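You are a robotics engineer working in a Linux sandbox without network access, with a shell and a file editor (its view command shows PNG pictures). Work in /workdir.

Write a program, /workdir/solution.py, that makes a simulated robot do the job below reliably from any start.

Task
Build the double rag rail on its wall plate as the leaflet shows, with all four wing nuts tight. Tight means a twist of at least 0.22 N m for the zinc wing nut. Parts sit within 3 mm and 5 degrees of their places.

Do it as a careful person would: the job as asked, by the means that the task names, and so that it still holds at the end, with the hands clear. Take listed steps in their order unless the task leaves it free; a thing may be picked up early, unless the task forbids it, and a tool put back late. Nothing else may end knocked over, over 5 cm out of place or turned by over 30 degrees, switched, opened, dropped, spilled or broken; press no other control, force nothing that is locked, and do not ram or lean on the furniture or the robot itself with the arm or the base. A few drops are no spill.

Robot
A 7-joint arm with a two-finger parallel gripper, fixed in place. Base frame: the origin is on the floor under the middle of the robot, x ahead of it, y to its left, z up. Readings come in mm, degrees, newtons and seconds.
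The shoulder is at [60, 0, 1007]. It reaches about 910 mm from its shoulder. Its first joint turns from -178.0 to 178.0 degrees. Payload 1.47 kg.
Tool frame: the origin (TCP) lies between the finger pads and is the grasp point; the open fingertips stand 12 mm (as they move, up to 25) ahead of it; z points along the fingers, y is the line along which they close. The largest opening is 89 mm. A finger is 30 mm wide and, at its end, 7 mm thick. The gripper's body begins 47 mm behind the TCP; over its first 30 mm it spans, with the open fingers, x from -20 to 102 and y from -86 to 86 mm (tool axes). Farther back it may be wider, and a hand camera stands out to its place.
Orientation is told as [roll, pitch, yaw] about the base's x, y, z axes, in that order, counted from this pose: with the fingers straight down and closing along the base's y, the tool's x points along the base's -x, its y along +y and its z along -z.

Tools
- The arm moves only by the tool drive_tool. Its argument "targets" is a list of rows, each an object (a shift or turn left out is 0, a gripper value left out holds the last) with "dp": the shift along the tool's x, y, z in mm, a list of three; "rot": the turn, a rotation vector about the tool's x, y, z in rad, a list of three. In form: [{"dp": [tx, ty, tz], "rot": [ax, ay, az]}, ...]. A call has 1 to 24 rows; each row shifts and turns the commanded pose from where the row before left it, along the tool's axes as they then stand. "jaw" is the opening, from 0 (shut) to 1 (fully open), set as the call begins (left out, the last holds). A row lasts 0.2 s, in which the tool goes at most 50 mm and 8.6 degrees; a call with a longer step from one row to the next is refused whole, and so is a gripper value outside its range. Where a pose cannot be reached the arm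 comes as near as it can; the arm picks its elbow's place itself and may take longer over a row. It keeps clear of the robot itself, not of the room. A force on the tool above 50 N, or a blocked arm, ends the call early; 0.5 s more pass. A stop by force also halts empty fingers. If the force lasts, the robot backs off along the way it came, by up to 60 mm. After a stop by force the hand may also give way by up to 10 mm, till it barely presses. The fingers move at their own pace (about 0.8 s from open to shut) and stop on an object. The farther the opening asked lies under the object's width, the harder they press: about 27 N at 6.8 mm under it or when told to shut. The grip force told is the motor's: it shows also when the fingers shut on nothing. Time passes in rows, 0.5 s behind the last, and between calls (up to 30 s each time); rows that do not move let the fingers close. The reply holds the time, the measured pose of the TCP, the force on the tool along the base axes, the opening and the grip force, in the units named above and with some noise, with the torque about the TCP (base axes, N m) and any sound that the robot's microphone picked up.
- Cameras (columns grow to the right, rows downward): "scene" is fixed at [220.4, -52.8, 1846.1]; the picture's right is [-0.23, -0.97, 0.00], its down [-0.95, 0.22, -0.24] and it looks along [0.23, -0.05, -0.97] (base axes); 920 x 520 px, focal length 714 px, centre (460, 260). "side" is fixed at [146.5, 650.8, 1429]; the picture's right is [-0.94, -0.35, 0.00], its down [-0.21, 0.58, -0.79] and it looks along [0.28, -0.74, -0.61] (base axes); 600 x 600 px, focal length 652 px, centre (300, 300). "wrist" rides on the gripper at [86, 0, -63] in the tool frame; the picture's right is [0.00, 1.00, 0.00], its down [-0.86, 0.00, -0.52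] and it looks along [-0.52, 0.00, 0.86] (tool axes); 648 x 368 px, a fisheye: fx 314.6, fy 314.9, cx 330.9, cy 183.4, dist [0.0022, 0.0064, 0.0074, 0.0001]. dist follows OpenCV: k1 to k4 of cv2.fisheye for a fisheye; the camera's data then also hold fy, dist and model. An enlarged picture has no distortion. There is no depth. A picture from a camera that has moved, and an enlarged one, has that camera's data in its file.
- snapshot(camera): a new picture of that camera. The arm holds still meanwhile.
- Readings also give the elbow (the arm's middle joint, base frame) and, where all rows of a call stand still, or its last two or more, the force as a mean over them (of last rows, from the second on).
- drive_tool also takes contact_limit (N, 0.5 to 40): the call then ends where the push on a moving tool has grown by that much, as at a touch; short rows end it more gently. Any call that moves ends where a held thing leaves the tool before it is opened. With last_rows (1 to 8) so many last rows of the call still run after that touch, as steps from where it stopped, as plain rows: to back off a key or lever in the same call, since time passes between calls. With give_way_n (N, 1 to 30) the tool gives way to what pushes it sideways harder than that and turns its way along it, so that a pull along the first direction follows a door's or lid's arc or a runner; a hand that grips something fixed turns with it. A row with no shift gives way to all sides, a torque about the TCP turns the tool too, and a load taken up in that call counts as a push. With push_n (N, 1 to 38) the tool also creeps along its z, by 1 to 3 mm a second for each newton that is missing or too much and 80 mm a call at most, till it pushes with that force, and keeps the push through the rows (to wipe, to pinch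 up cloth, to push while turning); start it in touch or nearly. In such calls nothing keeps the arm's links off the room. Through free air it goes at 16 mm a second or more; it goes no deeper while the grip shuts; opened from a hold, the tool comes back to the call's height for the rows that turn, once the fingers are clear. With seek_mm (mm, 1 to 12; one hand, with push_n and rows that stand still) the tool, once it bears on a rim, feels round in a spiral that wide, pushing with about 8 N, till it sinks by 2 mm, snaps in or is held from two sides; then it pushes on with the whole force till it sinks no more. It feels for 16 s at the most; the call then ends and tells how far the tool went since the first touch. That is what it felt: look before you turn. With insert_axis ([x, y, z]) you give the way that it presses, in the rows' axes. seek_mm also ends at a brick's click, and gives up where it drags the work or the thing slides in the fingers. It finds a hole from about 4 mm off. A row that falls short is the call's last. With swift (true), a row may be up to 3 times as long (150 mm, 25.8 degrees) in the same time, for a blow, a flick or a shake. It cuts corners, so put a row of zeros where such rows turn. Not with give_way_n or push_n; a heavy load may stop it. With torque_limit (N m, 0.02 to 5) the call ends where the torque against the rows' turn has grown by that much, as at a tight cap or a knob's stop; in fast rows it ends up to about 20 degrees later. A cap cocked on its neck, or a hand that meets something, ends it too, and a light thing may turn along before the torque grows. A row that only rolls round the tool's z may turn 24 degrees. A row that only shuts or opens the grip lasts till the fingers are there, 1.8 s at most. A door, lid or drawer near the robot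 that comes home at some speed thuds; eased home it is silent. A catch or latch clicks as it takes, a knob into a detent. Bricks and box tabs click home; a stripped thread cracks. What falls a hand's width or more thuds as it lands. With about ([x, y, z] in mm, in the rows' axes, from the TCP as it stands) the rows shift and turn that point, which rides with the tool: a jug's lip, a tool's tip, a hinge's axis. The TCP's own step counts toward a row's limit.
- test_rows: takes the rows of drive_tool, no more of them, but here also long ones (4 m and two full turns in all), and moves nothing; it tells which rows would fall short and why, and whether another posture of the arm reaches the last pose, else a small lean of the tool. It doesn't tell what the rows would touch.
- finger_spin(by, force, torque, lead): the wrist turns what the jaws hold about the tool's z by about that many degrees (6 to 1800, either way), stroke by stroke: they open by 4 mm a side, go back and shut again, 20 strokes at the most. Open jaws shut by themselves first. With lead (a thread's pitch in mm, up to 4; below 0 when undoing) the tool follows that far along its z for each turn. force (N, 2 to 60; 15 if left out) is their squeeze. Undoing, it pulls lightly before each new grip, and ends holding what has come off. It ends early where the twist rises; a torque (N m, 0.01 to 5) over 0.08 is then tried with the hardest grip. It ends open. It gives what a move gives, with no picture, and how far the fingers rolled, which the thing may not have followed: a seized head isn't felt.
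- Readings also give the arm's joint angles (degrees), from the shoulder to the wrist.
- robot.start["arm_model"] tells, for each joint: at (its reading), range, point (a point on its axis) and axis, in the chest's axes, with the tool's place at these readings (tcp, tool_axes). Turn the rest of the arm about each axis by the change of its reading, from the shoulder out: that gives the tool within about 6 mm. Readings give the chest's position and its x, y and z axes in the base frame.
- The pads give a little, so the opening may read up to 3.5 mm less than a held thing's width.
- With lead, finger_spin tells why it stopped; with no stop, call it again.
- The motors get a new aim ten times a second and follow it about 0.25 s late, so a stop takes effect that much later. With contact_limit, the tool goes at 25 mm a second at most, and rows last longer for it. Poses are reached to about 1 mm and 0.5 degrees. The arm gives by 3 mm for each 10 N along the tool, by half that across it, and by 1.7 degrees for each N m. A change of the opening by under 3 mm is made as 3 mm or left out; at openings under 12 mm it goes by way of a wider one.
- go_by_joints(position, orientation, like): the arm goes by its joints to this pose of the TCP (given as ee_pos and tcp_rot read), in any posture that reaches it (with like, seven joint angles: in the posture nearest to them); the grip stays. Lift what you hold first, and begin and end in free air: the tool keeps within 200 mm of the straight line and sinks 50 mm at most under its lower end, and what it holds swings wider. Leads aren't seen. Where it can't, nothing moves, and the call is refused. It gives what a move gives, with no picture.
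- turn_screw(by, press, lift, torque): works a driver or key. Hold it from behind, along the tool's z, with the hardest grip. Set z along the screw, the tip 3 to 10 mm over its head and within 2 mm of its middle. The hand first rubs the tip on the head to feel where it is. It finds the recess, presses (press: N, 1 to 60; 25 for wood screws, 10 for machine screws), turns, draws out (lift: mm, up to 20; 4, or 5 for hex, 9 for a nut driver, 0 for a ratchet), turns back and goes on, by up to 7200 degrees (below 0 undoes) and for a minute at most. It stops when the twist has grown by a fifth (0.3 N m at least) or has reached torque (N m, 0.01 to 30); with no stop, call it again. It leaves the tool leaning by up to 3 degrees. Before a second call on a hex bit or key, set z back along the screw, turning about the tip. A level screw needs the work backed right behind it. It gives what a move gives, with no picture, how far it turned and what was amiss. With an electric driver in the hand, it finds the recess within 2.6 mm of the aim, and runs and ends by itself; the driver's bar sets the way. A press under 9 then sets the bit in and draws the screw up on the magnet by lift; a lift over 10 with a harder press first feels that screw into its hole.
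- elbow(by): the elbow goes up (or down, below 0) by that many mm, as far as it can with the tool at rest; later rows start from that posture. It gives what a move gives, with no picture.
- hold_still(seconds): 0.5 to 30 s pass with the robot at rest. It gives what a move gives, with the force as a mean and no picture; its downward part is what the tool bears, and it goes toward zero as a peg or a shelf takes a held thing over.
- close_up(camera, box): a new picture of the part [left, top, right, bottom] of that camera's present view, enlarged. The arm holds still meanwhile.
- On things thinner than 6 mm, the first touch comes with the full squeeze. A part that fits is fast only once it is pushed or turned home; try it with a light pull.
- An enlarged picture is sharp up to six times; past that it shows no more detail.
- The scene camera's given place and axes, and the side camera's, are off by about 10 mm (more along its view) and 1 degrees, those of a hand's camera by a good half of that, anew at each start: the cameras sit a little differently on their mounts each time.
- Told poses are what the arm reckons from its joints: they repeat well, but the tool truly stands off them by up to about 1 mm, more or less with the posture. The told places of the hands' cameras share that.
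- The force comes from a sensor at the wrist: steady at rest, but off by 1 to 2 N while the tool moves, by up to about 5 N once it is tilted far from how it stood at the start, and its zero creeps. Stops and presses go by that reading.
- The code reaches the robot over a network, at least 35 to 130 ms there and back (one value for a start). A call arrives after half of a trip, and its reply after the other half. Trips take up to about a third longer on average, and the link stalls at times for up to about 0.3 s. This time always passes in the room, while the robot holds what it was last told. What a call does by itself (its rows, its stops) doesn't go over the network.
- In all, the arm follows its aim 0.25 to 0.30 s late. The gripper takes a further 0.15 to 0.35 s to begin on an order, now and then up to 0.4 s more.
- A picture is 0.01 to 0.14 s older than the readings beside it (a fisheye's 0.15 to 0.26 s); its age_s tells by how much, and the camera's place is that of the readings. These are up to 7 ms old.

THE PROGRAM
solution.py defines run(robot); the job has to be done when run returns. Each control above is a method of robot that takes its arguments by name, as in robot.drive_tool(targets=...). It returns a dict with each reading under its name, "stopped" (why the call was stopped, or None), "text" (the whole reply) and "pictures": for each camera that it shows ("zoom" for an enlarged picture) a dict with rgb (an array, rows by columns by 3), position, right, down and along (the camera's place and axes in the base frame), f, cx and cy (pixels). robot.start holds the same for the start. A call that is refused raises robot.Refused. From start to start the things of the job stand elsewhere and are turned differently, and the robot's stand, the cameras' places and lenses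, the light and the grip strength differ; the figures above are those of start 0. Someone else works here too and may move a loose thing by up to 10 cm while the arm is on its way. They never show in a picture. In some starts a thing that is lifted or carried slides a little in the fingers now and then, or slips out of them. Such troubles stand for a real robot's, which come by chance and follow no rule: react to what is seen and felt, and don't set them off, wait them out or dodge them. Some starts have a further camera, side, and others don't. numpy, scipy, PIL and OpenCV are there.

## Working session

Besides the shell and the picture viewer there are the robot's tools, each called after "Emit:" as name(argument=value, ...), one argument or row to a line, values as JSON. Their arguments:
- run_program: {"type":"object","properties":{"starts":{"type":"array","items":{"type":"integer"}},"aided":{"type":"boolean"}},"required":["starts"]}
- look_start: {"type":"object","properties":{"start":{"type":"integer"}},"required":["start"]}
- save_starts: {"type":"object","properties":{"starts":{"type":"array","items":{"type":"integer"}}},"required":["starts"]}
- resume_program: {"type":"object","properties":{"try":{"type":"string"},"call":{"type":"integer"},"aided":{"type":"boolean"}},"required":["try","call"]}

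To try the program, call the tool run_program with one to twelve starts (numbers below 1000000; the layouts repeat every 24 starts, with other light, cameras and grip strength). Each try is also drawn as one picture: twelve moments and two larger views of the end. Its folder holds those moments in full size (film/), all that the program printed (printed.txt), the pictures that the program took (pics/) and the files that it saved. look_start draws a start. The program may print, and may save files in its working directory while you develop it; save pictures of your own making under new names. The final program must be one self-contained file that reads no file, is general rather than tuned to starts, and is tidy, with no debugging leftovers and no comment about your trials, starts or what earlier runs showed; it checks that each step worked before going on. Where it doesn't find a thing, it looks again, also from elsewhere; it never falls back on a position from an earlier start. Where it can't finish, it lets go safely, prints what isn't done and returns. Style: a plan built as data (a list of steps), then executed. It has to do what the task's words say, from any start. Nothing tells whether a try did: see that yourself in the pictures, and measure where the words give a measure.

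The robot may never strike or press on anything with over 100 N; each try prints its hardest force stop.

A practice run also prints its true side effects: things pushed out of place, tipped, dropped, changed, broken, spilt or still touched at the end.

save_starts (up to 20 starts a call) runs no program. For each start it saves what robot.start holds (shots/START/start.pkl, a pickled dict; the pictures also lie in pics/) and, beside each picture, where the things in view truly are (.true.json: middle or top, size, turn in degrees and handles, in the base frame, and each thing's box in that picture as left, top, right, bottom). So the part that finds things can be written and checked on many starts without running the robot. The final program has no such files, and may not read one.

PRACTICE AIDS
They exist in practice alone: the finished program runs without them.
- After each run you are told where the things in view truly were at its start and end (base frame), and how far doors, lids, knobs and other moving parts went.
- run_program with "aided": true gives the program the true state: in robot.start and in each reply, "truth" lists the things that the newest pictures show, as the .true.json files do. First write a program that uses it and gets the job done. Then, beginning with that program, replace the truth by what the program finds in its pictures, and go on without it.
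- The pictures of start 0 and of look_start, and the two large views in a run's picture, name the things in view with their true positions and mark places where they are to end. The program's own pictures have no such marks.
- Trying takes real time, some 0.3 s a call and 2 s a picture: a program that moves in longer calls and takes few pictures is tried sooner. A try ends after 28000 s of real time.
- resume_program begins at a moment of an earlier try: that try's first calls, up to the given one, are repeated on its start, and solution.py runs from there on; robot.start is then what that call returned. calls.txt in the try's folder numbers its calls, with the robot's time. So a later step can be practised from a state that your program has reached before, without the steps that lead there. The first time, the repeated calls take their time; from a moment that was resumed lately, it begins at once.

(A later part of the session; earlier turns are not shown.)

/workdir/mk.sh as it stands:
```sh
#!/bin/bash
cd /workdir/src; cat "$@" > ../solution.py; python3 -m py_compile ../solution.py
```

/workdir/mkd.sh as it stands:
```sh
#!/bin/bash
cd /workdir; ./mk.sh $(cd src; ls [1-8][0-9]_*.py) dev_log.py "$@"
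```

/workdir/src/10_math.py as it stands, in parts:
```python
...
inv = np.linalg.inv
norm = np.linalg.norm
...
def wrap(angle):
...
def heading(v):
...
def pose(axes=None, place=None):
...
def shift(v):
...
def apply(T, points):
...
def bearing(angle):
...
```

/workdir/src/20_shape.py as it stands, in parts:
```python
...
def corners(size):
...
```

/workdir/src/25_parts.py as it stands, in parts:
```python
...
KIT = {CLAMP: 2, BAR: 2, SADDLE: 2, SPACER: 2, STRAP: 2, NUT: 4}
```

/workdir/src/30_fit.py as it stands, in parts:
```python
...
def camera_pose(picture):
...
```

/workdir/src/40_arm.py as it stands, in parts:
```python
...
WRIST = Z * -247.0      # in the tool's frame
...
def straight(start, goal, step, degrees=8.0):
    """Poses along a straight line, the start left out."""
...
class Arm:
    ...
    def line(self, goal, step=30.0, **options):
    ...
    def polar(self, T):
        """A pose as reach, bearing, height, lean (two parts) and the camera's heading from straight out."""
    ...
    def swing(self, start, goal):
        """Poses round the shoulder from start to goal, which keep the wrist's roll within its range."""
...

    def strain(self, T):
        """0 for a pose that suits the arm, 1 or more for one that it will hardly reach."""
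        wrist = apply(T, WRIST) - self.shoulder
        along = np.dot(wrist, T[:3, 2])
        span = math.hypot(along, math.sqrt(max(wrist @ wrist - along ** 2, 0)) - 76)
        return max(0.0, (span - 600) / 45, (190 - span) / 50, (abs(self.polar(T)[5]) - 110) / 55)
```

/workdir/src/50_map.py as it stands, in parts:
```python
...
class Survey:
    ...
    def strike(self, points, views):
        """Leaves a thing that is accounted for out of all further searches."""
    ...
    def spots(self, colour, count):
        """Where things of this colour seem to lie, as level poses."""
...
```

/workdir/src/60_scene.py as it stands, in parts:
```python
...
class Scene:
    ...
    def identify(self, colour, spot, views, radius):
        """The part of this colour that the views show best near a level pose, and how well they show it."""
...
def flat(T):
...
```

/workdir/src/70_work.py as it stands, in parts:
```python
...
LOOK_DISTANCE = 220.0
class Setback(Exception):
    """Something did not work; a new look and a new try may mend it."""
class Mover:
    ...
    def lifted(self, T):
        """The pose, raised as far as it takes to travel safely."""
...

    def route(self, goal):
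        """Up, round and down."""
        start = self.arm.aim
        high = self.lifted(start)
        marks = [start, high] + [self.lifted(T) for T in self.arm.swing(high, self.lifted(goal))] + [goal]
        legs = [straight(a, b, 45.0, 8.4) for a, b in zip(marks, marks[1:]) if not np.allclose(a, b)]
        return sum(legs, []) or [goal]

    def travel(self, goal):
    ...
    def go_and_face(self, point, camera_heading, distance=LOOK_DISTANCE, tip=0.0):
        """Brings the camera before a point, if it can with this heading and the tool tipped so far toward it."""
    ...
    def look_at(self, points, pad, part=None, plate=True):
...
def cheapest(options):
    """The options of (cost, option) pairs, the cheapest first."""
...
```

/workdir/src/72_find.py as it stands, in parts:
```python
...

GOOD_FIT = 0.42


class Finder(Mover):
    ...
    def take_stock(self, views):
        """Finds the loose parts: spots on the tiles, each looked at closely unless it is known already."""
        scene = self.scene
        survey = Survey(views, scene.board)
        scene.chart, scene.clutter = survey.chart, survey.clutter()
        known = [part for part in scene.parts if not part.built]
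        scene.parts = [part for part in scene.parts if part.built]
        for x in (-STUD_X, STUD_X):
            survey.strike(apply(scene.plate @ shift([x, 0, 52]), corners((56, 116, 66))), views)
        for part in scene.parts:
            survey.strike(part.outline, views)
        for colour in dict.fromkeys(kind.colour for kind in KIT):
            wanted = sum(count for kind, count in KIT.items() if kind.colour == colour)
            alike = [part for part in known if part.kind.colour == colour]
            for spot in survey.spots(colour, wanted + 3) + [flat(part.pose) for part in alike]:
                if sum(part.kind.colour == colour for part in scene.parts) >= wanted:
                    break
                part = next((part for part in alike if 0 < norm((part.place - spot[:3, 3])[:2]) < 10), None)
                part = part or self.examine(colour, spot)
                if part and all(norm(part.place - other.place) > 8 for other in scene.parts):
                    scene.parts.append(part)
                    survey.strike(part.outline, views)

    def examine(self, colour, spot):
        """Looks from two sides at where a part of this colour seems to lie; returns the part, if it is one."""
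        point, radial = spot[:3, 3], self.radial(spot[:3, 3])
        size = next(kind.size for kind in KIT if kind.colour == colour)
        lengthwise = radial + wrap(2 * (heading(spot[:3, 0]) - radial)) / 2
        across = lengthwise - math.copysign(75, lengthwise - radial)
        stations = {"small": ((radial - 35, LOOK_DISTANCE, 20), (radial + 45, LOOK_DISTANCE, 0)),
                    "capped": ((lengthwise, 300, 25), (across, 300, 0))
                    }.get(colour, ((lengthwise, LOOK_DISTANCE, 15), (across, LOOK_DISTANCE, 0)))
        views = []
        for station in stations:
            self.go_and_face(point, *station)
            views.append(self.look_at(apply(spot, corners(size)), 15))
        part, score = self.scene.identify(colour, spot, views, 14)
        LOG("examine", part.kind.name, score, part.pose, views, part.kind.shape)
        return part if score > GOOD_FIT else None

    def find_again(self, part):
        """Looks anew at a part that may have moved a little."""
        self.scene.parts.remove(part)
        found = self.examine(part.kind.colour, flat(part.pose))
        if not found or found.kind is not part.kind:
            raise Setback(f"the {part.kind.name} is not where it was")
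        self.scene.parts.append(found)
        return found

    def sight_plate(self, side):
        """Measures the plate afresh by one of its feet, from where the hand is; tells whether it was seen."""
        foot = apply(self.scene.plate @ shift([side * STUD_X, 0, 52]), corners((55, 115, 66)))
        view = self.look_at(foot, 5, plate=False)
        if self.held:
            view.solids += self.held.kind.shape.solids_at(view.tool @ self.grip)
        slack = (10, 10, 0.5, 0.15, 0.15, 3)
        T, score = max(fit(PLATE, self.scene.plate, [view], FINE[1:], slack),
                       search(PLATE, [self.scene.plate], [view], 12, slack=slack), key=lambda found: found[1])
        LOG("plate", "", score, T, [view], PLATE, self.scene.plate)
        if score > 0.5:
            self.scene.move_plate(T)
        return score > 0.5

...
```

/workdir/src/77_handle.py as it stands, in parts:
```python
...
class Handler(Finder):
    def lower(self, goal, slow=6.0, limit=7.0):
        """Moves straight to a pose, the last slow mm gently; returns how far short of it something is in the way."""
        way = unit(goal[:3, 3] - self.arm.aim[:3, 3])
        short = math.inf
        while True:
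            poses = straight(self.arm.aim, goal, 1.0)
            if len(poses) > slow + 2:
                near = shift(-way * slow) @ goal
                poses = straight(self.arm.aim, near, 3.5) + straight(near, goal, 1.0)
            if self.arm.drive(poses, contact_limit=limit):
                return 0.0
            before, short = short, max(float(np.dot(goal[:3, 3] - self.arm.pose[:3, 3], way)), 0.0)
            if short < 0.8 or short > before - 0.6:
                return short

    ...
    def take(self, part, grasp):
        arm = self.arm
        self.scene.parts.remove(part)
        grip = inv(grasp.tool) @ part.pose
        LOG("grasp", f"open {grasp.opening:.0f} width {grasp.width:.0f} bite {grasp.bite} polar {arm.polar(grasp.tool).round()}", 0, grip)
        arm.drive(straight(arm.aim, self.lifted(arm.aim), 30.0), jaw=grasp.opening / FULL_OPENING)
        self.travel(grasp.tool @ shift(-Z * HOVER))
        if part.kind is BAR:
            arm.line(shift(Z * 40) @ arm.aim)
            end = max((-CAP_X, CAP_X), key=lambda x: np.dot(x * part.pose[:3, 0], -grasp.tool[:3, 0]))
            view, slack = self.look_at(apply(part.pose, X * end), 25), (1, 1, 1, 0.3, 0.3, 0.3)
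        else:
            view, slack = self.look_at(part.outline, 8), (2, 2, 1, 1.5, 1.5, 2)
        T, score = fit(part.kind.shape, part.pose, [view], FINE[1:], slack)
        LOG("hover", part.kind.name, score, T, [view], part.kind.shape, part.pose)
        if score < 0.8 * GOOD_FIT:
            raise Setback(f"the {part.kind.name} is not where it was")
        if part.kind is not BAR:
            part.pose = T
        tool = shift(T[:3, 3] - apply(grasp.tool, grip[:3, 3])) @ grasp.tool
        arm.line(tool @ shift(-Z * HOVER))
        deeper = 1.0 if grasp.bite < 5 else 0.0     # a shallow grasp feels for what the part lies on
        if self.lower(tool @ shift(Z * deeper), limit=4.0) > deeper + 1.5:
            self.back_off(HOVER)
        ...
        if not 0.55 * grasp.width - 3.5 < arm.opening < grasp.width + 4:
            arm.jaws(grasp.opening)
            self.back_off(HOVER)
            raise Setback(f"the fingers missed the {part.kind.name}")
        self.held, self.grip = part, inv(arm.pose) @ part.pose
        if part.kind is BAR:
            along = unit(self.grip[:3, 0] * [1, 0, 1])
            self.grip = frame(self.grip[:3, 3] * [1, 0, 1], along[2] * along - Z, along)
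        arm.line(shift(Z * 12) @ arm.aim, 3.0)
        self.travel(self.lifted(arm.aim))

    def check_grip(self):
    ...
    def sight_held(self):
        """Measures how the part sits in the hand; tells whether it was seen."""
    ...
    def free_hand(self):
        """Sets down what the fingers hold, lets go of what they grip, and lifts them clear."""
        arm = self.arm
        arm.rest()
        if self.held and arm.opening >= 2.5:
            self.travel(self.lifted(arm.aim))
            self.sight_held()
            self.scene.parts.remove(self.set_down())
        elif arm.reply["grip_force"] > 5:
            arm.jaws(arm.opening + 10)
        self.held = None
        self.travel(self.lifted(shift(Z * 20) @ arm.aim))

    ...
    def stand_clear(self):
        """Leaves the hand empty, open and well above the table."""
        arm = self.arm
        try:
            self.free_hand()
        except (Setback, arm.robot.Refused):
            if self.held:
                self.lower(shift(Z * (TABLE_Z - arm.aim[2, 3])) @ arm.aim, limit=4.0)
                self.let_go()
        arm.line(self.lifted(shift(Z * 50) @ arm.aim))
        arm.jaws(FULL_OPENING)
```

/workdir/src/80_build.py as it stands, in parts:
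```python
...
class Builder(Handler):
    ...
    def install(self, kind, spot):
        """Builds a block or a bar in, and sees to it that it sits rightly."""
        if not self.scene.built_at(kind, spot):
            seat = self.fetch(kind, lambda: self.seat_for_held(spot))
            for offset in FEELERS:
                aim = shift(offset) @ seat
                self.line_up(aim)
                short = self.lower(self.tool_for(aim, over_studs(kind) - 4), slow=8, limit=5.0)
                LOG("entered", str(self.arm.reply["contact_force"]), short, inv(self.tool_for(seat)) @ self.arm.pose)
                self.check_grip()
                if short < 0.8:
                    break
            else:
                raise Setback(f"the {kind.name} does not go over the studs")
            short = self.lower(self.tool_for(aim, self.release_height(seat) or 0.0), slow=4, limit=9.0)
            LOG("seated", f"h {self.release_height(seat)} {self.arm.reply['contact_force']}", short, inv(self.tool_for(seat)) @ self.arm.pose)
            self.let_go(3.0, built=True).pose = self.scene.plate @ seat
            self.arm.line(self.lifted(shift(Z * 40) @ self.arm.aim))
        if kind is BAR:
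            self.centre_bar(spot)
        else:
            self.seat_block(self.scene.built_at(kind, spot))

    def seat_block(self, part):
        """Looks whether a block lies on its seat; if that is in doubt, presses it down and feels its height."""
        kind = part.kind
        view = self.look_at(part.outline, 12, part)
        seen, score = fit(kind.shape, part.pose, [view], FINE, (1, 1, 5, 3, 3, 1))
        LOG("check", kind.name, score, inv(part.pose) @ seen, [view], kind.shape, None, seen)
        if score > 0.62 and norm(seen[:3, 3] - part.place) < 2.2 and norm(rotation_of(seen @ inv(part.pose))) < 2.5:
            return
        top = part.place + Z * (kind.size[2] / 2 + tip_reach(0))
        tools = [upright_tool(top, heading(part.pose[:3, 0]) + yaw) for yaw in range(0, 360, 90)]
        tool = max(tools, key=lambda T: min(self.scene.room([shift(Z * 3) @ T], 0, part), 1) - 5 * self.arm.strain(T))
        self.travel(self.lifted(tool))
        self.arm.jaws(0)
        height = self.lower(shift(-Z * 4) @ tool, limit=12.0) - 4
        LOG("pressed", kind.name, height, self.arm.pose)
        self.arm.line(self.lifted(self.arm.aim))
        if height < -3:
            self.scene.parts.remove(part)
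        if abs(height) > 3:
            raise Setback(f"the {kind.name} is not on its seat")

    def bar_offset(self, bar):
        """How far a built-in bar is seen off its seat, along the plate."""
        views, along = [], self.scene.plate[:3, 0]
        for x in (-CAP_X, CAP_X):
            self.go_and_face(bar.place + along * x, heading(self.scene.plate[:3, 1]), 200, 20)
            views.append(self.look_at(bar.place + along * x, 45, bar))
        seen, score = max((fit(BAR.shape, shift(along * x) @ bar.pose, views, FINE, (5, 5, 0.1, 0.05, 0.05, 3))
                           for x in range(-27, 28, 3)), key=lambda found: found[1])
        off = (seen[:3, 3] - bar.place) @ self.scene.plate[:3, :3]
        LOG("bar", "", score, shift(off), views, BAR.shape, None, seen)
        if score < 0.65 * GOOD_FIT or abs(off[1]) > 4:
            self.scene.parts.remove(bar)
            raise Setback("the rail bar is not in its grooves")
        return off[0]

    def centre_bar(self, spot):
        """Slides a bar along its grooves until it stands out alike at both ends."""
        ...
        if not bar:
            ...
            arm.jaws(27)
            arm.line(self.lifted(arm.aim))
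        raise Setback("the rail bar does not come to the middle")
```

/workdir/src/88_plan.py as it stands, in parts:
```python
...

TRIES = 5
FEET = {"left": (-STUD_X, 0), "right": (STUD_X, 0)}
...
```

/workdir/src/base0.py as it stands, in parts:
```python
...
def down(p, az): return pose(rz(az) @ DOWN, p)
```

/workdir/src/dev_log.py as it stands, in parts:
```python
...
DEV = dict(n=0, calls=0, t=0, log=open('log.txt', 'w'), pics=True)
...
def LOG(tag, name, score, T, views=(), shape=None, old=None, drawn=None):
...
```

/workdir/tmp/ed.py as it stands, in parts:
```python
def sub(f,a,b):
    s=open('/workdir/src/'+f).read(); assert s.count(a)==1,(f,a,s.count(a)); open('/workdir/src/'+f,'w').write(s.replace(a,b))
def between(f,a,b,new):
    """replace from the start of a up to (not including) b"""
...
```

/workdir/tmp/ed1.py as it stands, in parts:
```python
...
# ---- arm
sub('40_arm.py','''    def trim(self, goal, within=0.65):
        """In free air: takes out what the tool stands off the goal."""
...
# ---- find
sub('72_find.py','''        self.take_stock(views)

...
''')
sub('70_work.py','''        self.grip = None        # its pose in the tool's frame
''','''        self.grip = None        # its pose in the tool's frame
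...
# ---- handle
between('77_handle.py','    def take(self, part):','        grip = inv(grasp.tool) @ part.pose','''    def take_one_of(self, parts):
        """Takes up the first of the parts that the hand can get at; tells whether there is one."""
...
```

View /workdir/tmp/a.png

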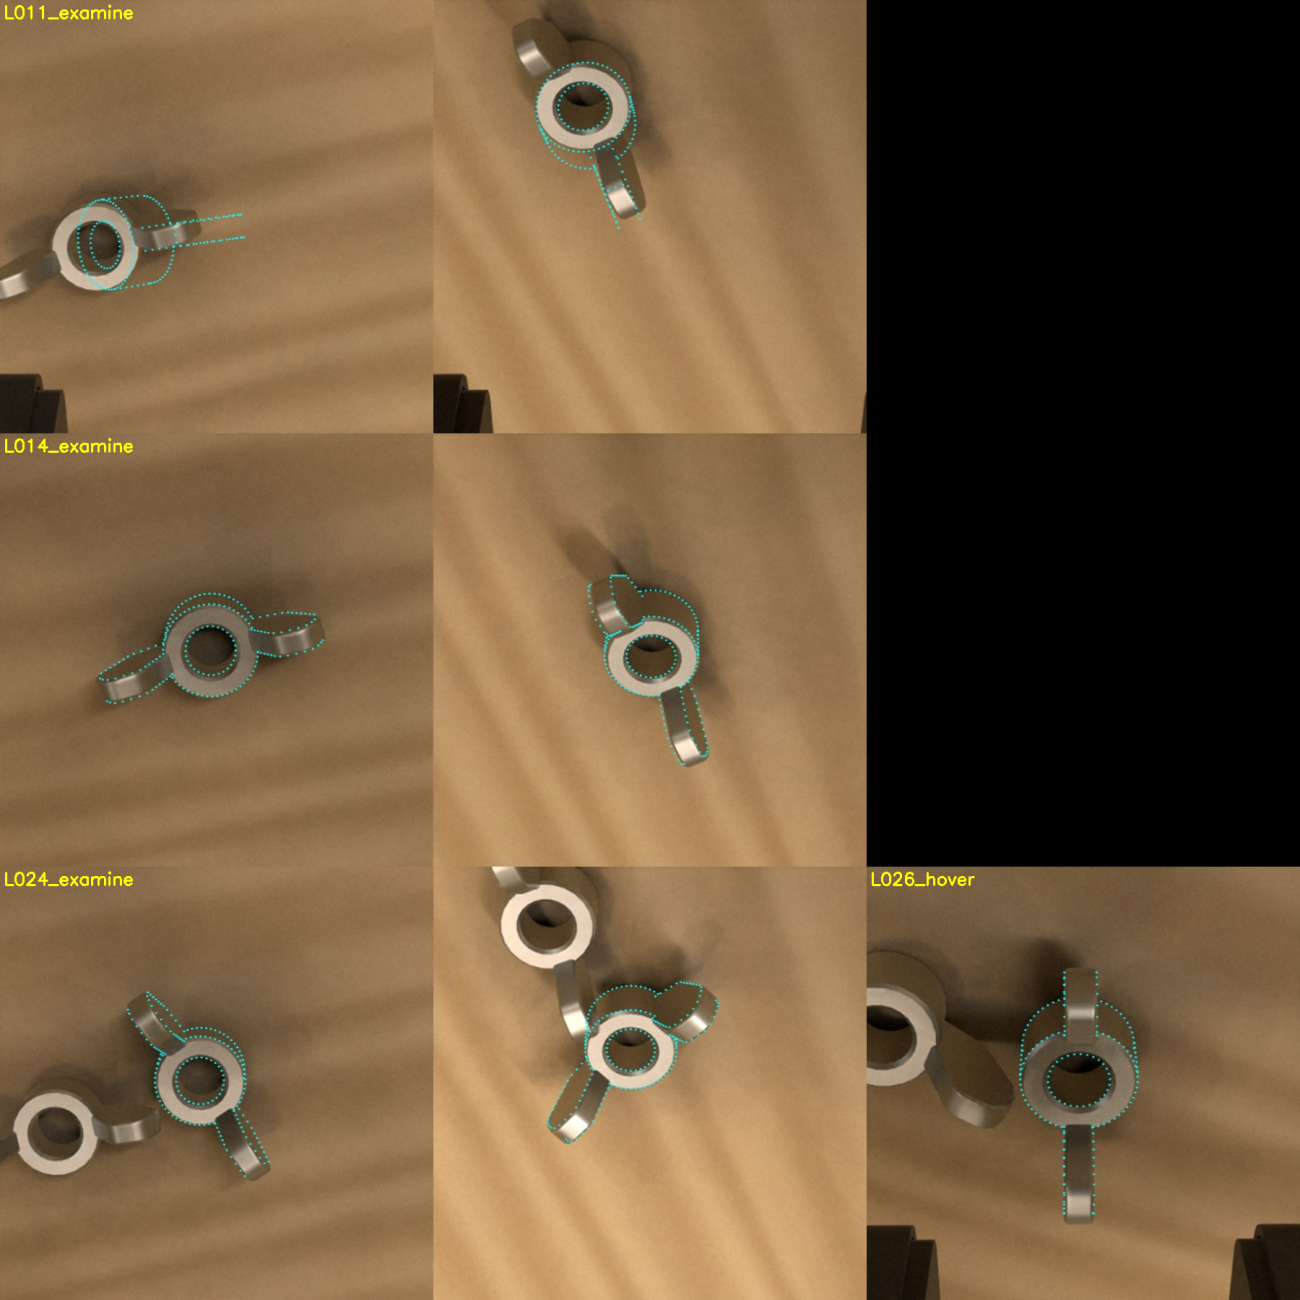

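```bash
cd /workdir/tmp; cat > ed3.py <<'EOF'
from ed import *
sub('72_find.py','GOOD_FIT = 0.42\n','GOOD_FIT, FAIR_FIT = 0.42, 0.31\n')
between('72_find.py','        for colour in dict.fromkeys(kind.colour','    def sight_plate(','''        for colour in dict.fromkeys(kind.colour for kind in KIT):
            alike = [part for part in known if part.kind.colour == colour]
            missing = (sum(count for kind, count in KIT.items() if kind.colour == colour)
                       - sum(part.kind.colour == colour for part in scene.parts))
            found = self.confirm(colour, survey.spots(colour, missing + 4), alike)
            new = (part for part in found if all(norm(part.place - other.place) > 8 for other in scene.parts))
            for part in itertools.islice(new, max(missing, 0)):
                scene.parts.append(part)
                survey.strike(part.outline, views)

    def confirm(self, colour, spots, known):
        """Yields the parts of a colour that lie at the spots or where parts were known; doubtful ones come last."""
        doubtful = []
        for spot in spots + [flat(part.pose) for part in known]:
            same = [part for part in known if 0 < norm((part.place - spot[:3, 3])[:2]) < 10]
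            part, score = (same[0], 1.0) if same else self.examine(colour, spot)
            if score > GOOD_FIT:
                yield part
            elif score > FAIR_FIT:
                doubtful.append((-score, part))
        yield from cheapest(doubtful)

    def examine(self, colour, spot, radius=14):
        """Looks from two sides at where a part of this colour seems to lie; returns the best fit and its score."""
        point, radial = spot[:3, 3], self.radial(spot[:3, 3])
        size = next(kind.size for kind in KIT if kind.colour == colour)
        lengthwise = radial + wrap(2 * (heading(spot[:3, 0]) - radial)) / 2
        across = lengthwise - math.copysign(75, lengthwise - radial)
        stations = {"small": ((radial - 35, LOOK_DISTANCE, 20), (radial + 45, LOOK_DISTANCE, 0)),
                    "capped": ((lengthwise, 300, 25), (across, 300, 0))
                    }.get(colour, ((lengthwise, LOOK_DISTANCE, 15), (across, LOOK_DISTANCE, 0)))
        views = []
        for station in stations:
            self.go_and_face(point, *station)
            views.append(self.look_at(apply(spot, corners(size)), radius + 1))
        part, score = self.scene.identify(colour, spot, views, radius)
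        LOG("examine", part.kind.name, score, part.pose, views, part.kind.shape)
        return part, score

    def find_again(self, part):
        """Looks anew at a part that may have moved a little."""
        self.scene.parts.remove(part)
        for radius in (14, 38):
            found, score = self.examine(part.kind.colour, flat(part.pose), radius)
            if score > FAIR_FIT and found.kind is part.kind:
                self.scene.parts.append(found)
                return found
        raise Setback(f"the {part.kind.name} is not where it was")

''')
import re
for f in ('77_handle.py','85_nut.py'):
    s=open('/workdir/src/'+f).read().replace('0.8 * GOOD_FIT','FAIR_FIT'); open('/workdir/src/'+f,'w').write(s)
sub('80_build.py','0.65 * GOOD_FIT','0.9 * FAIR_FIT')
sub('77_handle.py','''        short = math.inf
''','''        limit += 5 * norm(goal[:2, 2])      # the force reads less truly when the tool is tilted
        short = math.inf
''')
between('40_arm.py','    def strain(self, T):',None,'''    def span(self, T):
        """How far the arm has to stretch from its shoulder for a pose."""
        wrist = apply(T, WRIST) - self.shoulder
        along = np.dot(wrist, T[:3, 2])
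        return math.hypot(along, math.sqrt(max(wrist @ wrist - along ** 2, 0)) - 76)

    def strain(self, T):
        """0 for a pose that suits the arm, 1 or more for one that it will hardly reach."""
        span = self.span(T)
        return max(0.0, (span - 600) / 45, (190 - span) / 50, (abs(self.polar(T)[5]) - 110) / 55)


''')
between('70_work.py','    def route(self, goal):','        legs =','''    def aloft(self, T):
        """The pose lifted, and drawn in a little where it would else be out of reach."""
        high = self.lifted(T)
        excess = np.clip(self.arm.span(high) - 636, 0, 0.3 * (high[2, 3] - T[2, 3]))
        return shift(-excess * bearing(self.radial(T[:3, 3]))) @ high

    def rise(self, least=0.0):
        """Lifts the hand clear of everything on the board."""
        self.arm.line(self.aloft(shift(Z * least) @ self.arm.aim))

    def route(self, goal):
        """Up, round and down."""
        start = self.arm.aim
        high = self.aloft(start)
        marks = [start, high] + [self.lifted(T) for T in self.arm.swing(high, self.aloft(goal))] + [goal]
''')
sub('77_handle.py','straight(arm.aim, self.lifted(arm.aim), 30.0)','straight(arm.aim, self.aloft(arm.aim), 30.0)')
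sub('77_handle.py','''        arm.line(shift(Z * 12) @ arm.aim, 3.0)
        self.travel(self.lifted(arm.aim))
''','''        arm.line(shift(Z * 12) @ arm.aim, 3.0)
        self.rise()
''')
sub('77_handle.py','''            self.travel(self.lifted(arm.aim))
            self.sight_held()''','''            self.rise()
            self.sight_held()''')
sub('77_handle.py','self.travel(self.lifted(shift(Z * 20) @ arm.aim))','self.rise(20)')
sub('77_handle.py','arm.line(self.lifted(shift(Z * 50) @ arm.aim))','self.rise(50)')
sub('80_build.py','self.arm.line(self.lifted(shift(Z * 40) @ self.arm.aim))','self.rise(40)')
sub('80_build.py','        self.arm.line(self.lifted(self.arm.aim))\n','        self.rise()\n')
sub('80_build.py','            arm.line(self.lifted(arm.aim))\n','            self.rise()\n')
sub('88_plan.py','TRIES = 5','TRIES = 8')
EOF
python3 ed3.py; cd ..; ./mkd.sh d_full.py; cat > tmp/sum.sh <<'EOF'
#!/bin/bash
# short summary of a run's logs
for d in /workdir/runs/$1*; do echo "== $(basename $d) $(grep '#####' $d/log.txt | tail -1 | cut -c7-120) | touches $(grep ' touch ' $d/log.txt | awk '{printf "%s ", $7}')"; grep -E '!!!|Traceback|Error|pressed' $d/log.txt | sed 's/ 0.00 \[.*//' | cut -c1-170; done
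EOF
chmod +x tmp/sum.sh
```

```text
(no output)
```

Emit:
run_program(
  starts=[10,18,21,4,2,7],
)

```text
start 10: the program ran to its end; ended at 348 s after 315 calls; force stops 0; side effects: none; picture: runs/021_start10/film.png
truly, at the start (base frame, mm): wall plate middle [465.0, 396.0, 791.0], turned 138.0 degrees; spacer block middle [167.0, 630.0, 759.0], turned -141.0 degrees; lower saddle middle [287.0, 683.0, 756.0], turned 13.0 degrees; upper clamp middle [146.0, 487.0, 756.0], turned -35.0 degrees; steel strap middle [113.0, 555.0, 760.0], turned -45.0 degrees; rail bar middle [269.0, 251.0, 751.0], turned 134.0 degrees; spacer block middle [740.0, 142.0, 753.0], turned 166.0 degrees; lower saddle middle [593.0, 264.0, 756.0], turned -45.0 degrees; upper clamp middle [606.0, 214.0, 756.0], turned 136.0 degrees; steel strap middle [584.0, 79.0, 760.0], turned -45.0 degrees; rail bar middle [321.0, 290.0, 760.0], turned -45.0 degrees; zinc wing nut middle [357.0, 343.0, 757.0], turned -17.0 degrees; zinc wing nut middle [50.0, 566.0, 748.0], turned -147.0 degrees; zinc wing nut middle [404.0, 304.0, 757.0], turned -7.0 degrees; zinc wing nut middle [500.0, 51.0, 750.0], turned 132.0 degrees
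truly, at the end (base frame, mm): wall plate middle [466.0, 396.0, 791.0], turned 138.0 degrees; spacer block middle [384.0, 471.0, 780.0], turned 138.0 degrees; lower saddle middle [287.0, 683.0, 756.0], turned 13.0 degrees; upper clamp middle [146.0, 487.0, 756.0], turned -35.0 degrees; steel strap middle [113.0, 555.0, 760.0], turned -45.0 degrees; rail bar middle [269.0, 251.0, 751.0], turned 134.0 degrees; spacer block middle [548.0, 323.0, 780.0], turned -42.0 degrees; lower saddle middle [593.0, 264.0, 756.0], turned -45.0 degrees; upper clamp middle [606.0, 214.0, 756.0], turned 136.0 degrees; steel strap middle [584.0, 79.0, 760.0], turned -45.0 degrees; rail bar middle [321.0, 290.0, 760.0], turned -45.0 degrees; zinc wing nut middle [357.0, 343.0, 757.0], turned -17.0 degrees; zinc wing nut middle [50.0, 566.0, 748.0], turned -147.0 degrees; zinc wing nut middle [404.0, 304.0, 757.0], turned -7.0 degrees; zinc wing nut middle [500.0, 51.0, 750.0], turned 132.0 degrees; rail board middle [399.0, 367.0, 749.0], turned -45.0 degrees
Could not put on the left lower saddle: the fingers met something beside the lower saddle.
Could not put on the left lower saddle: no place to look from is in reach.
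Could not put on the left lower saddle: no place to look from is in reach.
Could not put on the left lower saddle: no place to look from is in reach.
Could not put on the left lower saddle: no place to look from is in reach.
Could not put on the left lower saddle: no place to look from is in reach.
Could not put on the left lower saddle: no place to look from is in reach.
Could not put on the left lower saddle: no place to look from is in reach.
Not done: put on the left lower saddle; put on the right lower saddle; lay in the far rail bar; lay in the near rail bar; put on the left upper clamp; put on the right upper clamp; put on the left steel strap; put on the right steel strap; centre the far rail bar; centre the near rail bar; screw on the near left wing nut; screw on the far left wing nut; screw on the near right wing nut; screw on the far right wing nut; check that the near left wing nut is still tight; check that the far left wing nut is still tight; check that the near right wing nut is still tight; check that the far right wing nut is still tight.

start 18: the program ran to its end; ended at 2026 s after 1419 calls; force stops 0; side effects: none; picture: runs/021_start18/film.png
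truly, at the start (base frame, mm): wall plate middle [456.0, -194.0, 791.0], turned -93.0 degrees; spacer block middle [480.0, 56.0, 759.0], turned -91.0 degrees; lower saddle middle [482.0, 117.0, 756.0], turned -91.0 degrees; upper clamp middle [472.0, 192.0, 756.0], turned 52.0 degrees; steel strap middle [347.0, 184.0, 760.0], turned -91.0 degrees; rail bar middle [358.0, -152.0, 760.0], turned -91.0 degrees; spacer block middle [502.0, -533.0, 759.0], turned -60.0 degrees; lower saddle middle [460.0, -383.0, 756.0], turned -88.0 degrees; upper clamp middle [468.0, -426.0, 756.0], turned -91.0 degrees; steel strap middle [330.0, -486.0, 760.0], turned -91.0 degrees; rail bar middle [297.0, -119.0, 760.0], turned -93.0 degrees; zinc wing nut middle [259.0, 103.0, 748.0], turned 84.0 degrees; zinc wing nut middle [479.0, 0.0, 757.0], turned -3.0 degrees; zinc wing nut middle [240.0, -331.0, 748.0], turned 96.0 degrees; zinc wing nut middle [249.0, -423.0, 750.0], turned 61.0 degrees; rail board middle [410.0, -153.0, 749.0], turned -91.0 degrees
truly, at the end (base frame, mm): wall plate middle [455.0, -193.0, 791.0], turned -94.0 degrees; spacer block middle [448.0, -302.0, 780.0], turned -94.0 degrees; lower saddle middle [462.0, -83.0, 797.0], turned -94.0 degrees; upper clamp middle [463.0, -83.0, 812.0], turned 86.0 degrees; steel strap middle [448.0, -302.0, 822.0], turned -93.0 degrees; rail bar middle [475.0, -194.0, 805.0], turned -94.0 degrees; spacer block middle [463.0, -83.0, 780.0], turned -94.0 degrees; lower saddle middle [448.0, -303.0, 797.0], turned -94.0 degrees; upper clamp middle [448.0, -303.0, 812.0], turned -94.0 degrees; steel strap middle [463.0, -83.0, 822.0], turned -94.0 degrees; rail bar middle [436.0, -193.0, 805.0], turned -94.0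 degrees; zinc wing nut middle [405.0, -300.0, 834.0], turned 156.0 degrees; zinc wing nut middle [505.0, -86.0, 834.0], turned 7.0 degrees; zinc wing nut middle [490.0, -305.0, 834.0], turned -21.0 degrees; zinc wing nut middle [419.0, -80.0, 834.0], turned 96.0 degrees; rail board middle [411.0, -153.0, 749.0], turned -92.0 degrees
Could not put on the left lower saddle: the fingers met something beside the lower saddle.
Could not put on the right lower saddle: the fingers met something beside the lower saddle.
Could not put on the right lower saddle: the fingers met something beside the lower saddle.
Could not put on the right lower saddle: the fingers met something beside the lower saddle.
Could not screw on the far right wing nut: the fingers missed the wing nut.
The rag rail is built, and all four wing nuts are tight.

start 21: the program ran to its end; ended at 2069 s after 1390 calls; force stops 0; side effects: none; picture: runs/021_start21/film.png
truly, at the start (base frame, mm): wall plate middle [389.0, 401.0, 791.0], turned 131.0 degrees; spacer block middle [121.0, 350.0, 758.0], turned 30.0 degrees; lower saddle middle [188.0, 532.0, 756.0], turned -153.0 degrees; upper clamp middle [214.0, 641.0, 756.0], turned -13.0 degrees; steel strap middle [84.0, 498.0, 760.0], turned -45.0 degrees; rail bar middle [334.0, 274.0, 760.0], turned -45.0 degrees; spacer block middle [706.0, 119.0, 759.0], turned 176.0 degrees; lower saddle middle [565.0, 208.0, 756.0], turned -45.0 degrees; upper clamp middle [609.0, 164.0, 756.0], turned -45.0 degrees; steel strap middle [557.0, 23.0, 760.0], turned -45.0 degrees; rail bar middle [293.0, 233.0, 760.0], turned -45.0 degrees; zinc wing nut middle [173.0, 378.0, 757.0], turned -122.0 degrees; zinc wing nut middle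 [276.0, 572.0, 757.0], turned 104.0 degrees; zinc wing nut middle [584.0, 295.0, 757.0], turned -60.0 degrees; zinc wing nut middle [446.0, 32.0, 757.0], turned -147.0 degrees; rail board middle [371.0, 311.0, 749.0], turned -45.0 degrees
truly, at the end (base frame, mm): wall plate middle [389.0, 400.0, 791.0], turned 131.0 degrees; spacer block middle [462.0, 317.0, 780.0], turned -49.0 degrees; lower saddle middle [318.0, 483.0, 797.0], turned 131.0 degrees; upper clamp middle [318.0, 483.0, 812.0], turned -49.0 degrees; steel strap middle [318.0, 484.0, 822.0], turned -49.0 degrees; rail bar middle [406.0, 413.0, 805.0], turned -49.0 degrees; spacer block middle [318.0, 484.0, 780.0], turned 131.0 degrees; lower saddle middle [463.0, 317.0, 797.0], turned -49.0 degrees; upper clamp middle [462.0, 317.0, 812.0], turned -49.0 degrees; steel strap middle [463.0, 317.0, 822.0], turned -49.0 degrees; rail bar middle [376.0, 386.0, 805.0], turned -49.0 degrees; zinc wing nut middle [285.0, 455.0, 834.0], turned 86.0 degrees; zinc wing nut middle [429.0, 289.0, 834.0], turned 58.0 degrees; zinc wing nut middle [494.0, 345.0, 834.0], turned -131.0 degrees; zinc wing nut middle [350.0, 511.0, 834.0], turned 79.0 degrees; rag rail leaflet middle [604.0, 532.0, 873.0], turned -32.0 degrees
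Could not screw on the far left wing nut: the arm did not get through: stopped in row 5: the held thing left the tool; the commanded pose is now the measured one.
Could not screw on the near right wing nut: the fingers missed the wing nut.
Could not screw on the far right wing nut: the arm did not get through: stopped in row 9: the held thing left the tool; the commanded pose is now the measured one.
The rag rail is built, and all four wing nuts are tight.

start 4: the program ran to its end; ended at 1782 s after 1226 calls; force stops 0; side effects: none; picture: runs/021_start4/film.png
truly, at the start (base frame, mm): wall plate middle [445.0, 417.0, 791.0], turned -45.0 degrees; spacer block middle [150.0, 677.0, 757.0], turned 40.0 degrees; lower saddle middle [93.0, 607.0, 753.0], turned -46.0 degrees; upper clamp middle [280.0, 726.0, 754.0], turned -98.0 degrees; steel strap middle [115.0, 561.0, 760.0], turned -45.0 degrees; rail bar middle [366.0, 338.0, 760.0], turned -45.0 degrees; spacer block middle [643.0, 199.0, 759.0], turned 65.0 degrees; lower saddle middle [598.0, 272.0, 756.0], turned -45.0 degrees; upper clamp middle [748.0, 171.0, 752.0], turned -46.0 degrees; steel strap middle [589.0, 87.0, 760.0], turned -45.0 degrees; rail bar middle [325.0, 297.0, 760.0], turned -45.0 degrees; zinc wing nut middle [67.0, 482.0, 748.0], turned -80.0 degrees; zinc wing nut middle [152.0, 447.0, 757.0], turned 172.0 degrees; zinc wing nut middle [448.0, 176.0, 757.0], turned 22.0 degrees; zinc wing nut middle [445.0, 102.0, 748.0], turned 79.0 degrees; rail board middle [403.0, 375.0, 749.0], turned -45.0 degrees
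truly, at the end (base frame, mm): wall plate middle [445.0, 417.0, 791.0], turned -45.0 degrees; spacer block middle [522.0, 339.0, 780.0], turned -45.0 degrees; lower saddle middle [522.0, 340.0, 797.0], turned -45.0 degrees; upper clamp middle [367.0, 494.0, 812.0], turned -45.0 degrees; steel strap middle [523.0, 339.0, 822.0], turned -45.0 degrees; rail bar middle [430.0, 403.0, 805.0], turned -45.0 degrees; spacer block middle [367.0, 496.0, 780.0], turned 135.0 degrees; lower saddle middle [366.0, 495.0, 797.0], turned -45.0 degrees; upper clamp middle [523.0, 339.0, 812.0], turned -45.0 degrees; steel strap middle [367.0, 495.0, 822.0], turned -45.0 degrees; rail bar middle [459.0, 430.0, 805.0], turned -45.0 degrees; zinc wing nut middle [302.0, 446.0, 757.0], turned -54.0 degrees; zinc wing nut middle [336.0, 464.0, 834.0], turned 89.0 degrees; zinc wing nut middle [397.0, 525.0, 834.0], turned 70.0 degrees; zinc wing nut middle [492.0, 309.0, 834.0], turned 56.0 degrees; rail board middle [403.0, 375.0, 749.0], turned -45.0 degrees
Could not screw on the near right wing nut: the wing nut is not where it was.
Could not screw on the near right wing nut: the fingers missed the wing nut.
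Could not screw on the far right wing nut: the wing nut slipped out of the fingers.
Could not screw on the far right wing nut: the arm did not get through: stopped in row 14: the held thing left the tool; the commanded pose is now the measured one.
Could not screw on the far right wing nut: there is no way to take the wing nut.
Could not screw on the far right wing nut: there is no way to take the wing nut.
Could not screw on the far right wing nut: there is no way to take the wing nut.
Could not screw on the far right wing nut: there is no way to take the wing nut.
Could not screw on the far right wing nut: there is no way to take the wing nut.
Could not screw on the far right wing nut: there is no way to take the wing nut.
Not done: screw on the far right wing nut; check that the near left wing nut is still tight; check that the far left wing nut is still tight; check that the near right wing nut is still tight; check that the far right wing nut is still tight.

start 2: the program ran to its end; ended at 1793 s after 1270 calls; force stops 0; side effects: none; picture: runs/021_start2/film.png
truly, at the start (base frame, mm): wall plate middle [460.0, -70.0, 791.0], turned -90.0 degrees; spacer block middle [279.0, 169.0, 759.0], turned -5.0 degrees; lower saddle middle [503.0, 145.0, 756.0], turned -79.0 degrees; upper clamp middle [390.0, 325.0, 747.0], turned 90.0 degrees; steel strap middle [328.0, 265.0, 760.0], turned -90.0 degrees; rail bar middle [348.0, -70.0, 760.0], turned -90.0 degrees; spacer block middle [236.0, -271.0, 755.0], turned -8.0 degrees; lower saddle middle [465.0, -280.0, 756.0], turned -90.0 degrees; upper clamp middle [488.0, -395.0, 756.0], turned -127.0 degrees; steel strap middle [328.0, -405.0, 760.0], turned -90.0 degrees; rail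 bar middle [290.0, -70.0, 760.0], turned -90.0 degrees; zinc wing nut middle [483.0, 313.0, 751.0], turned -127.0 degrees; zinc wing nut middle [469.0, 252.0, 757.0], turned -42.0 degrees; zinc wing nut middle [544.0, -271.0, 757.0], turned 89.0 degrees; zinc wing nut middle [318.0, -349.0, 757.0], turned 81.0 degrees
truly, at the end (base frame, mm): wall plate middle [459.0, -70.0, 791.0], turned -90.0 degrees; spacer block middle [459.0, 40.0, 780.0], turned -90.0 degrees; lower saddle middle [459.0, 40.0, 797.0], turned -90.0 degrees; upper clamp middle [459.0, -179.0, 813.0], turned 90.0 degrees; steel strap middle [460.0, -180.0, 822.0], turned -90.0 degrees; rail bar middle [479.0, -69.0, 805.0], turned -90.0 degrees; spacer block middle [460.0, -180.0, 780.0], turned 90.0 degrees; lower saddle middle [459.0, -180.0, 797.0], turned -90.0 degrees; upper clamp middle [459.0, 40.0, 812.0], turned -90.0 degrees; steel strap middle [459.0, 39.0, 822.0], turned -90.0 degrees; rail bar middle [439.0, -71.0, 805.0], turned -90.0 degrees; zinc wing nut middle [483.0, 313.0, 751.0], turned -127.0 degrees; zinc wing nut middle [446.0, -317.0, 759.0], turned -151.0 degrees; zinc wing nut middle [416.0, 40.0, 834.0], turned 33.0 degrees; zinc wing nut middle [502.0, 40.0, 834.0], turned -152.0 degrees; rail board middle [400.0, -70.0, 749.0], turned -90.0 degrees
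Could not screw on the near right wing nut: the wing nut is not where it was.
Could not screw on the near right wing nut: the arm did not get through: out of reach.
Could not screw on the near right wing nut: the arm did not get through: out of reach.
Could not screw on the near right wing nut: the arm did not get through: out of reach.
Could not screw on the near right wing nut: the arm did not get through: out of reach.
Could not screw on the near right wing nut: the arm did not get through: out of reach.
Could not screw on the near right wing nut: the arm did not get through: out of reach.
Could not screw on the near right wing nut: the wing nut is not where it was.
Not done: screw on the near right wing nut; screw on the far right wing nut; check that the near left wing nut is still tight; check that the far left wing nut is still tight; check that the near right wing nut is still tight; check that the far right wing nut is still tight.

start 7: the program ran to its end; ended at 1689 s after 1207 calls; force stops 0; side effects: none; picture: runs/021_start7/film.png
truly, at the start (base frame, mm): wall plate middle [504.0, -169.0, 791.0], turned -92.0 degrees; spacer block middle [514.0, 41.0, 759.0], turned -92.0 degrees; lower saddle middle [299.0, 57.0, 755.0], turned -167.0 degrees; upper clamp middle [497.0, 215.0, 754.0], turned -100.0 degrees; steel strap middle [381.0, 169.0, 760.0], turned -92.0 degrees; rail bar middle [392.0, -166.0, 760.0], turned -92.0 degrees; spacer block middle [534.0, -542.0, 759.0], turned -115.0 degrees; lower saddle middle [503.0, -379.0, 756.0], turned -92.0 degrees; upper clamp middle [468.0, -455.0, 756.0], turned -92.0 degrees; steel strap middle [363.0, -500.0, 760.0], turned -92.0 degrees; rail bar middle [334.0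, -164.0, 760.0], turned -92.0 degrees; zinc wing nut middle [409.0, 87.0, 757.0], turned 74.0 degrees; zinc wing nut middle [610.0, 50.0, 750.0], turned -87.0 degrees; zinc wing nut middle [562.0, -459.0, 757.0], turned 121.0 degrees; zinc wing nut middle [314.0, -377.0, 757.0], turned 18.0 degrees
truly, at the end (base frame, mm): wall plate middle [503.0, -168.0, 791.0], turned -92.0 degrees; spacer block middle [507.0, -58.0, 780.0], turned -91.0 degrees; lower saddle middle [499.0, -278.0, 797.0], turned 88.0 degrees; upper clamp middle [499.0, -279.0, 812.0], turned 88.0 degrees; steel strap middle [506.0, -59.0, 822.0], turned -92.0 degrees; rail bar middle [522.0, -169.0, 805.0], turned -92.0 degrees; spacer block middle [500.0, -278.0, 780.0], turned -92.0 degrees; lower saddle middle [506.0, -58.0, 797.0], turned -92.0 degrees; upper clamp middle [506.0, -59.0, 812.0], turned -92.0 degrees; steel strap middle [500.0, -279.0, 822.0], turned -92.0 degrees; rail bar middle [482.0, -168.0, 805.0], turned -92.0 degrees; zinc wing nut middle [542.0, -279.0, 834.0], turned 167.0 degrees; zinc wing nut middle [463.0, -57.0, 834.0], turned 19.0 degrees; zinc wing nut middle [549.0, -59.0, 834.0], turned 12.0 degrees; zinc wing nut middle [456.0, -277.0, 834.0], turned -19.0 degrees; rail board middle [444.0, -167.0, 749.0], turned -92.0 degrees
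Could not put on the right upper clamp: the upper clamp slipped out of the fingers.
The rag rail is built, and all four wing nuts are tight.
```

```bash
cd /workdir; cat > tmp/ctx.sh <<'EOF'
#!/bin/bash
# ctx.sh RUNDIR before [max]  : log lines before each setback
sed 's/| ft_torque[^|]*//; s/| grip_force[^|]*//; s/; the commanded pose.*//; s/ 0.00 \[0. 0. 0.\] \[0. 0. 0.\]//; s/  */ /g; s/the force on the tool changed by as much as was asked/F/; s/drive_tool//; s/contact_//g' /workdir/runs/$1/log.txt | grep -v -E ' stroke |checkpoint' | grep -B$2 '!!!' | cut -c1-210 | head -${3:-60}
EOF
chmod +x tmp/ctx.sh; tmp/ctx.sh 021_start10 7 14; tail -5 runs/021_start10/calls.txt | cut -c1-200; echo; tmp/ctx.sh 021_start18 5 30
```

```text
 38 c233 t304 seated h 0.0 [0.1, -0.1, 1.9] 0.00 [0.5 0.2 0.2] [-0.2 -0.1 0.1]
 39 c238 t308 check spacer block 0.89 [ 0.8 -0.3 -0.2] [ 0. 0.1 -0.1]
##### 2 put on the right spacer block True t 308.4 cpu 36
 40 c239 t308 grasp open 38 width 26 bite 11.5 polar [596. 26. 778. -0. -0. 18.] 0.00 [ 0. 0. 20.8] [180. 0. -0.]
 41 c244 t314 hover lower saddle 0.84 [593.3 264.7 755.8] [-0. -0.3 44.7] moved [-0.6 -0.2 -1. ] [0.1 0.1 0.1]
 call 246  {'limit': np.float64(4.035240845299304)} t: 318.5 | ee_pos: [594.0, 265.5, 783.2] | tcp_rot: [0.0, 0.3, -135.5] | force: [0.2, -0.1, 1.1] | gripper_width: 38.0 | stopped in row 17: F
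 call 247  {'limit': np.float64(4.035240845299304)} t: 320.0 | ee_pos: [593.8, 265.2, 783.2] | tcp_rot: [0.0, 0.3, -135.5] | force: [-0.1, 0.3, 0.3] | gripper_width: 38.0 | stopped in row 5: F
 42 c248 t322 !!! put on the left lower saddle: the fingers met something beside the lower saddle
 43 c257 t325 !!! put on the left lower saddle: no place to look from is in reach
 44 c266 t328 !!! put on the left lower saddle: no place to look from is in reach
 45 c275 t331 !!! put on the left lower saddle: no place to look from is in reach
 46 c284 t334 !!! put on the left lower saddle: no place to look from is in reach
 47 c293 t337 !!! put on the left lower saddle: no place to look from is in reach
 48 c302 t340 !!! put on the left lower saddle: no place to look from is in reach
311 343.9 s test_rows
312 345.0 s hold_still
313 345.8 s drive_tool
314 346.9 s drive_tool
315 347.7 s drive_tool

##### 2 put on the right spacer block True t 315.2 cpu 35
 40 c248 t315 grasp open 38 width 26 bite 11.5 polar [553. -44. 777. 0. -0. 45.] 0.00 [ 0. -0. 20.8] [-180. 0. -0.]
 41 c253 t321 hover lower saddle 0.85 [ 458.6 -383.1 756.8] [ 0. -0. 1.5] moved [-0.4 -0.2 0.2] [-0. 0.1 -0. ]
 call 255  {'limit': np.float64(4.012312680685383)} t: 326.4 | ee_pos: [460.0, -383.1, 781.1] | tcp_rot: [0.0, 0.2, -178.6] | force: [-0.2, -0.4, 0.9] | gripper_width: 38.0 | stopped in row 20: F
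 call 256  {'limit': np.float64(4.012312680685383)} t: 327.9 | ee_pos: [459.6, -383.0, 781.0] | tcp_rot: [0.3, 0.3, -178.5] | force: [0.2, -0.8, 0.6] | gripper_width: 38.0 | stopped in row 4: F
 42 c257 t330 !!! put on the left lower saddle: the fingers met something beside the lower saddle
--
##### 3 put on the left lower saddle True t 407.3 cpu 42
 54 c319 t407 grasp open 38 width 26 bite 11.5 polar [553. -44. 777. 0. -0. 45.] 0.00 [ 0. -0. 20.8] [-180. -0. -0.]
 55 c323 t413 hover lower saddle 0.86 [ 458.8 -383.2 756.5] [ 0.1 -0. 1.5] moved [-0.4 -0.1 -0.1] [0.1 0.1 0. ]
 call 325  {'limit': np.float64(4.011336087010429)} t: 418.7 | ee_pos: [460.1, -382.8, 780.8] | tcp_rot: [0.2, 0.0, -178.5] | force: [0.1, -0.7, 1.0] | gripper_width: 37.5 | stopped in row 19: F
 call 326  {'limit': np.float64(4.011336087010429)} t: 420.3 | ee_pos: [458.8, -383.1, 781.0] | tcp_rot: [-0.2, 0.3, -178.5] | force: [0.1, -0.3, 0.7] | gripper_width: 37.5 | stopped in row 4: F
 56 c327 t422 !!! put on the right lower saddle: the fingers met something beside the lower saddle
--
 58 c359 t459 examine lower saddle 0.83 [ 459.2 -383. 756.6] [ 0. -0.1 1.5]
 59 c360 t459 grasp open 38 width 26 bite 11.5 polar [563. -43. 777. 0. -0. 44.] 0.00 [-14. -0. 20.8] [-180. -0. 0.]
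 60 c364 t466 hover lower saddle 0.86 [ 458.5 -383.2 756.5] [ 0.1 -0. 1.5] moved [-0.6 -0.2 -0.1] [0. 0.1 0.1]
 call 366  {'limit': np.float64(4.00853069947913)} t: 471.1 | ee_pos: [473.4, -382.4, 783.8] | tcp_rot: [-0.3, 0.0, -178.7] | force: [0.1, -0.2, 1.1] | gripper_width: 38.5 | stopped in row 18: F
 call 367  {'limit': np.float64(4.00853069947913)} t: 472.6 | ee_pos: [473.4, -382.6, 783.8] | tcp_rot: [-0.3, 0.0, -178.6] | force: [0.1, -0.4, 1.0] | gripper_width: 38.5 | stopped in row 4: F
 61 c368 t475 !!! put on the right lower saddle: the fingers met something beside the lower saddle
--
 63 c400 t514 examine lower saddle 0.78 [ 459.2 -383.2 756.7] [-0. -0.2 1.4]
 64 c401 t514 grasp open 38 width 26 bite 11.5 polar [543. -45. 777. 0. -0. 46.] 0.00 [14. 0. 20.8] [-180. 0. -0.]
 65 c405 t521 hover lower saddle 0.86 [ 459. -383.2 756.7] [ 0. -0.1 1.5] moved [-0.2 -0. 0. ] [0.1 0.1 0. ]
 call 407  {'limit': np.float64(4.017072530616933)} t: 526.4 | ee_pos: [444.9, -383.4, 780.7] | tcp_rot: [0.5, 0.2, -178.6] | force: [0.0, -0.3, 0.9] | gripper_width: 38.5 | stopped in row 21: F
 call 408  {'limit': np.float64(4.017072530616933)} t: 528.0 | ee_pos: [445.0, -383.4, 780.7] | tcp_rot: [0.4, 0.1, -178.6] | force: [0.4, -0.6, 0.6] | gripper_width: 38.5 | stopped in row 4: F
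 66 c409 t530 !!! put on the right lower saddle: the fingers met something beside the lower saddle
--
268 c1136 t1621 examine wing nut 0.57 [500.8 90.6 757.1] [ -6.6 -114.2 -112. ]
269 c1137 t1621 grasp open 45 width 37 bite 4.0 polar [450. 13. 774. 0. -0. 88.] 0.00 [-12.5 -0. 16.6] [-56.8 77. -56. ]
```

```bash
cd /workdir; ls runs/021_start18/pics | head -4; ls runs/021_start10/pics | head -4; cat > src/e11.py <<'EOF'
def run(robot):
    A = robot.start
    P = np.array(A['ee_pos']) + [0, 0, 10]
    for cam in ('side', 'scene'):
        try:
            pic = robot.snapshot(camera=cam)['pictures'][cam]
        except Exception as e:
            print(cam, e); continue
        q = apply(inv(camera_pose(pic)), P); u = q[:2] / q[2] * pic['f'] + [pic['cx'], pic['cy']]; h = 90 / q[2] * pic['f']
        im = robot.close_up(camera=cam, box=[int(u[0] - h), int(u[1] - h), int(u[0] + h), int(u[1] + h)])['pictures']['zoom']['rgb']
        DEV['n'] += 1; cv2.imwrite(f"L{DEV['n']:03d}_{cam}.jpg", cv2.resize(im, (900, 900))[..., ::-1])
    im = robot.snapshot(camera='wrist')['pictures']['wrist']['rgb']
    DEV['n'] += 1; cv2.imwrite(f"L{DEV['n']:03d}_w.jpg", cv2.resize(im, (1585, 900), interpolation=cv2.INTER_CUBIC)[..., ::-1])
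EOF
./mkd.sh e11.py
```

```text
000_scene.json
000_scene.png
000_side.json
000_side.png
000_scene.json
000_scene.png
000_side.json
000_side.png
```

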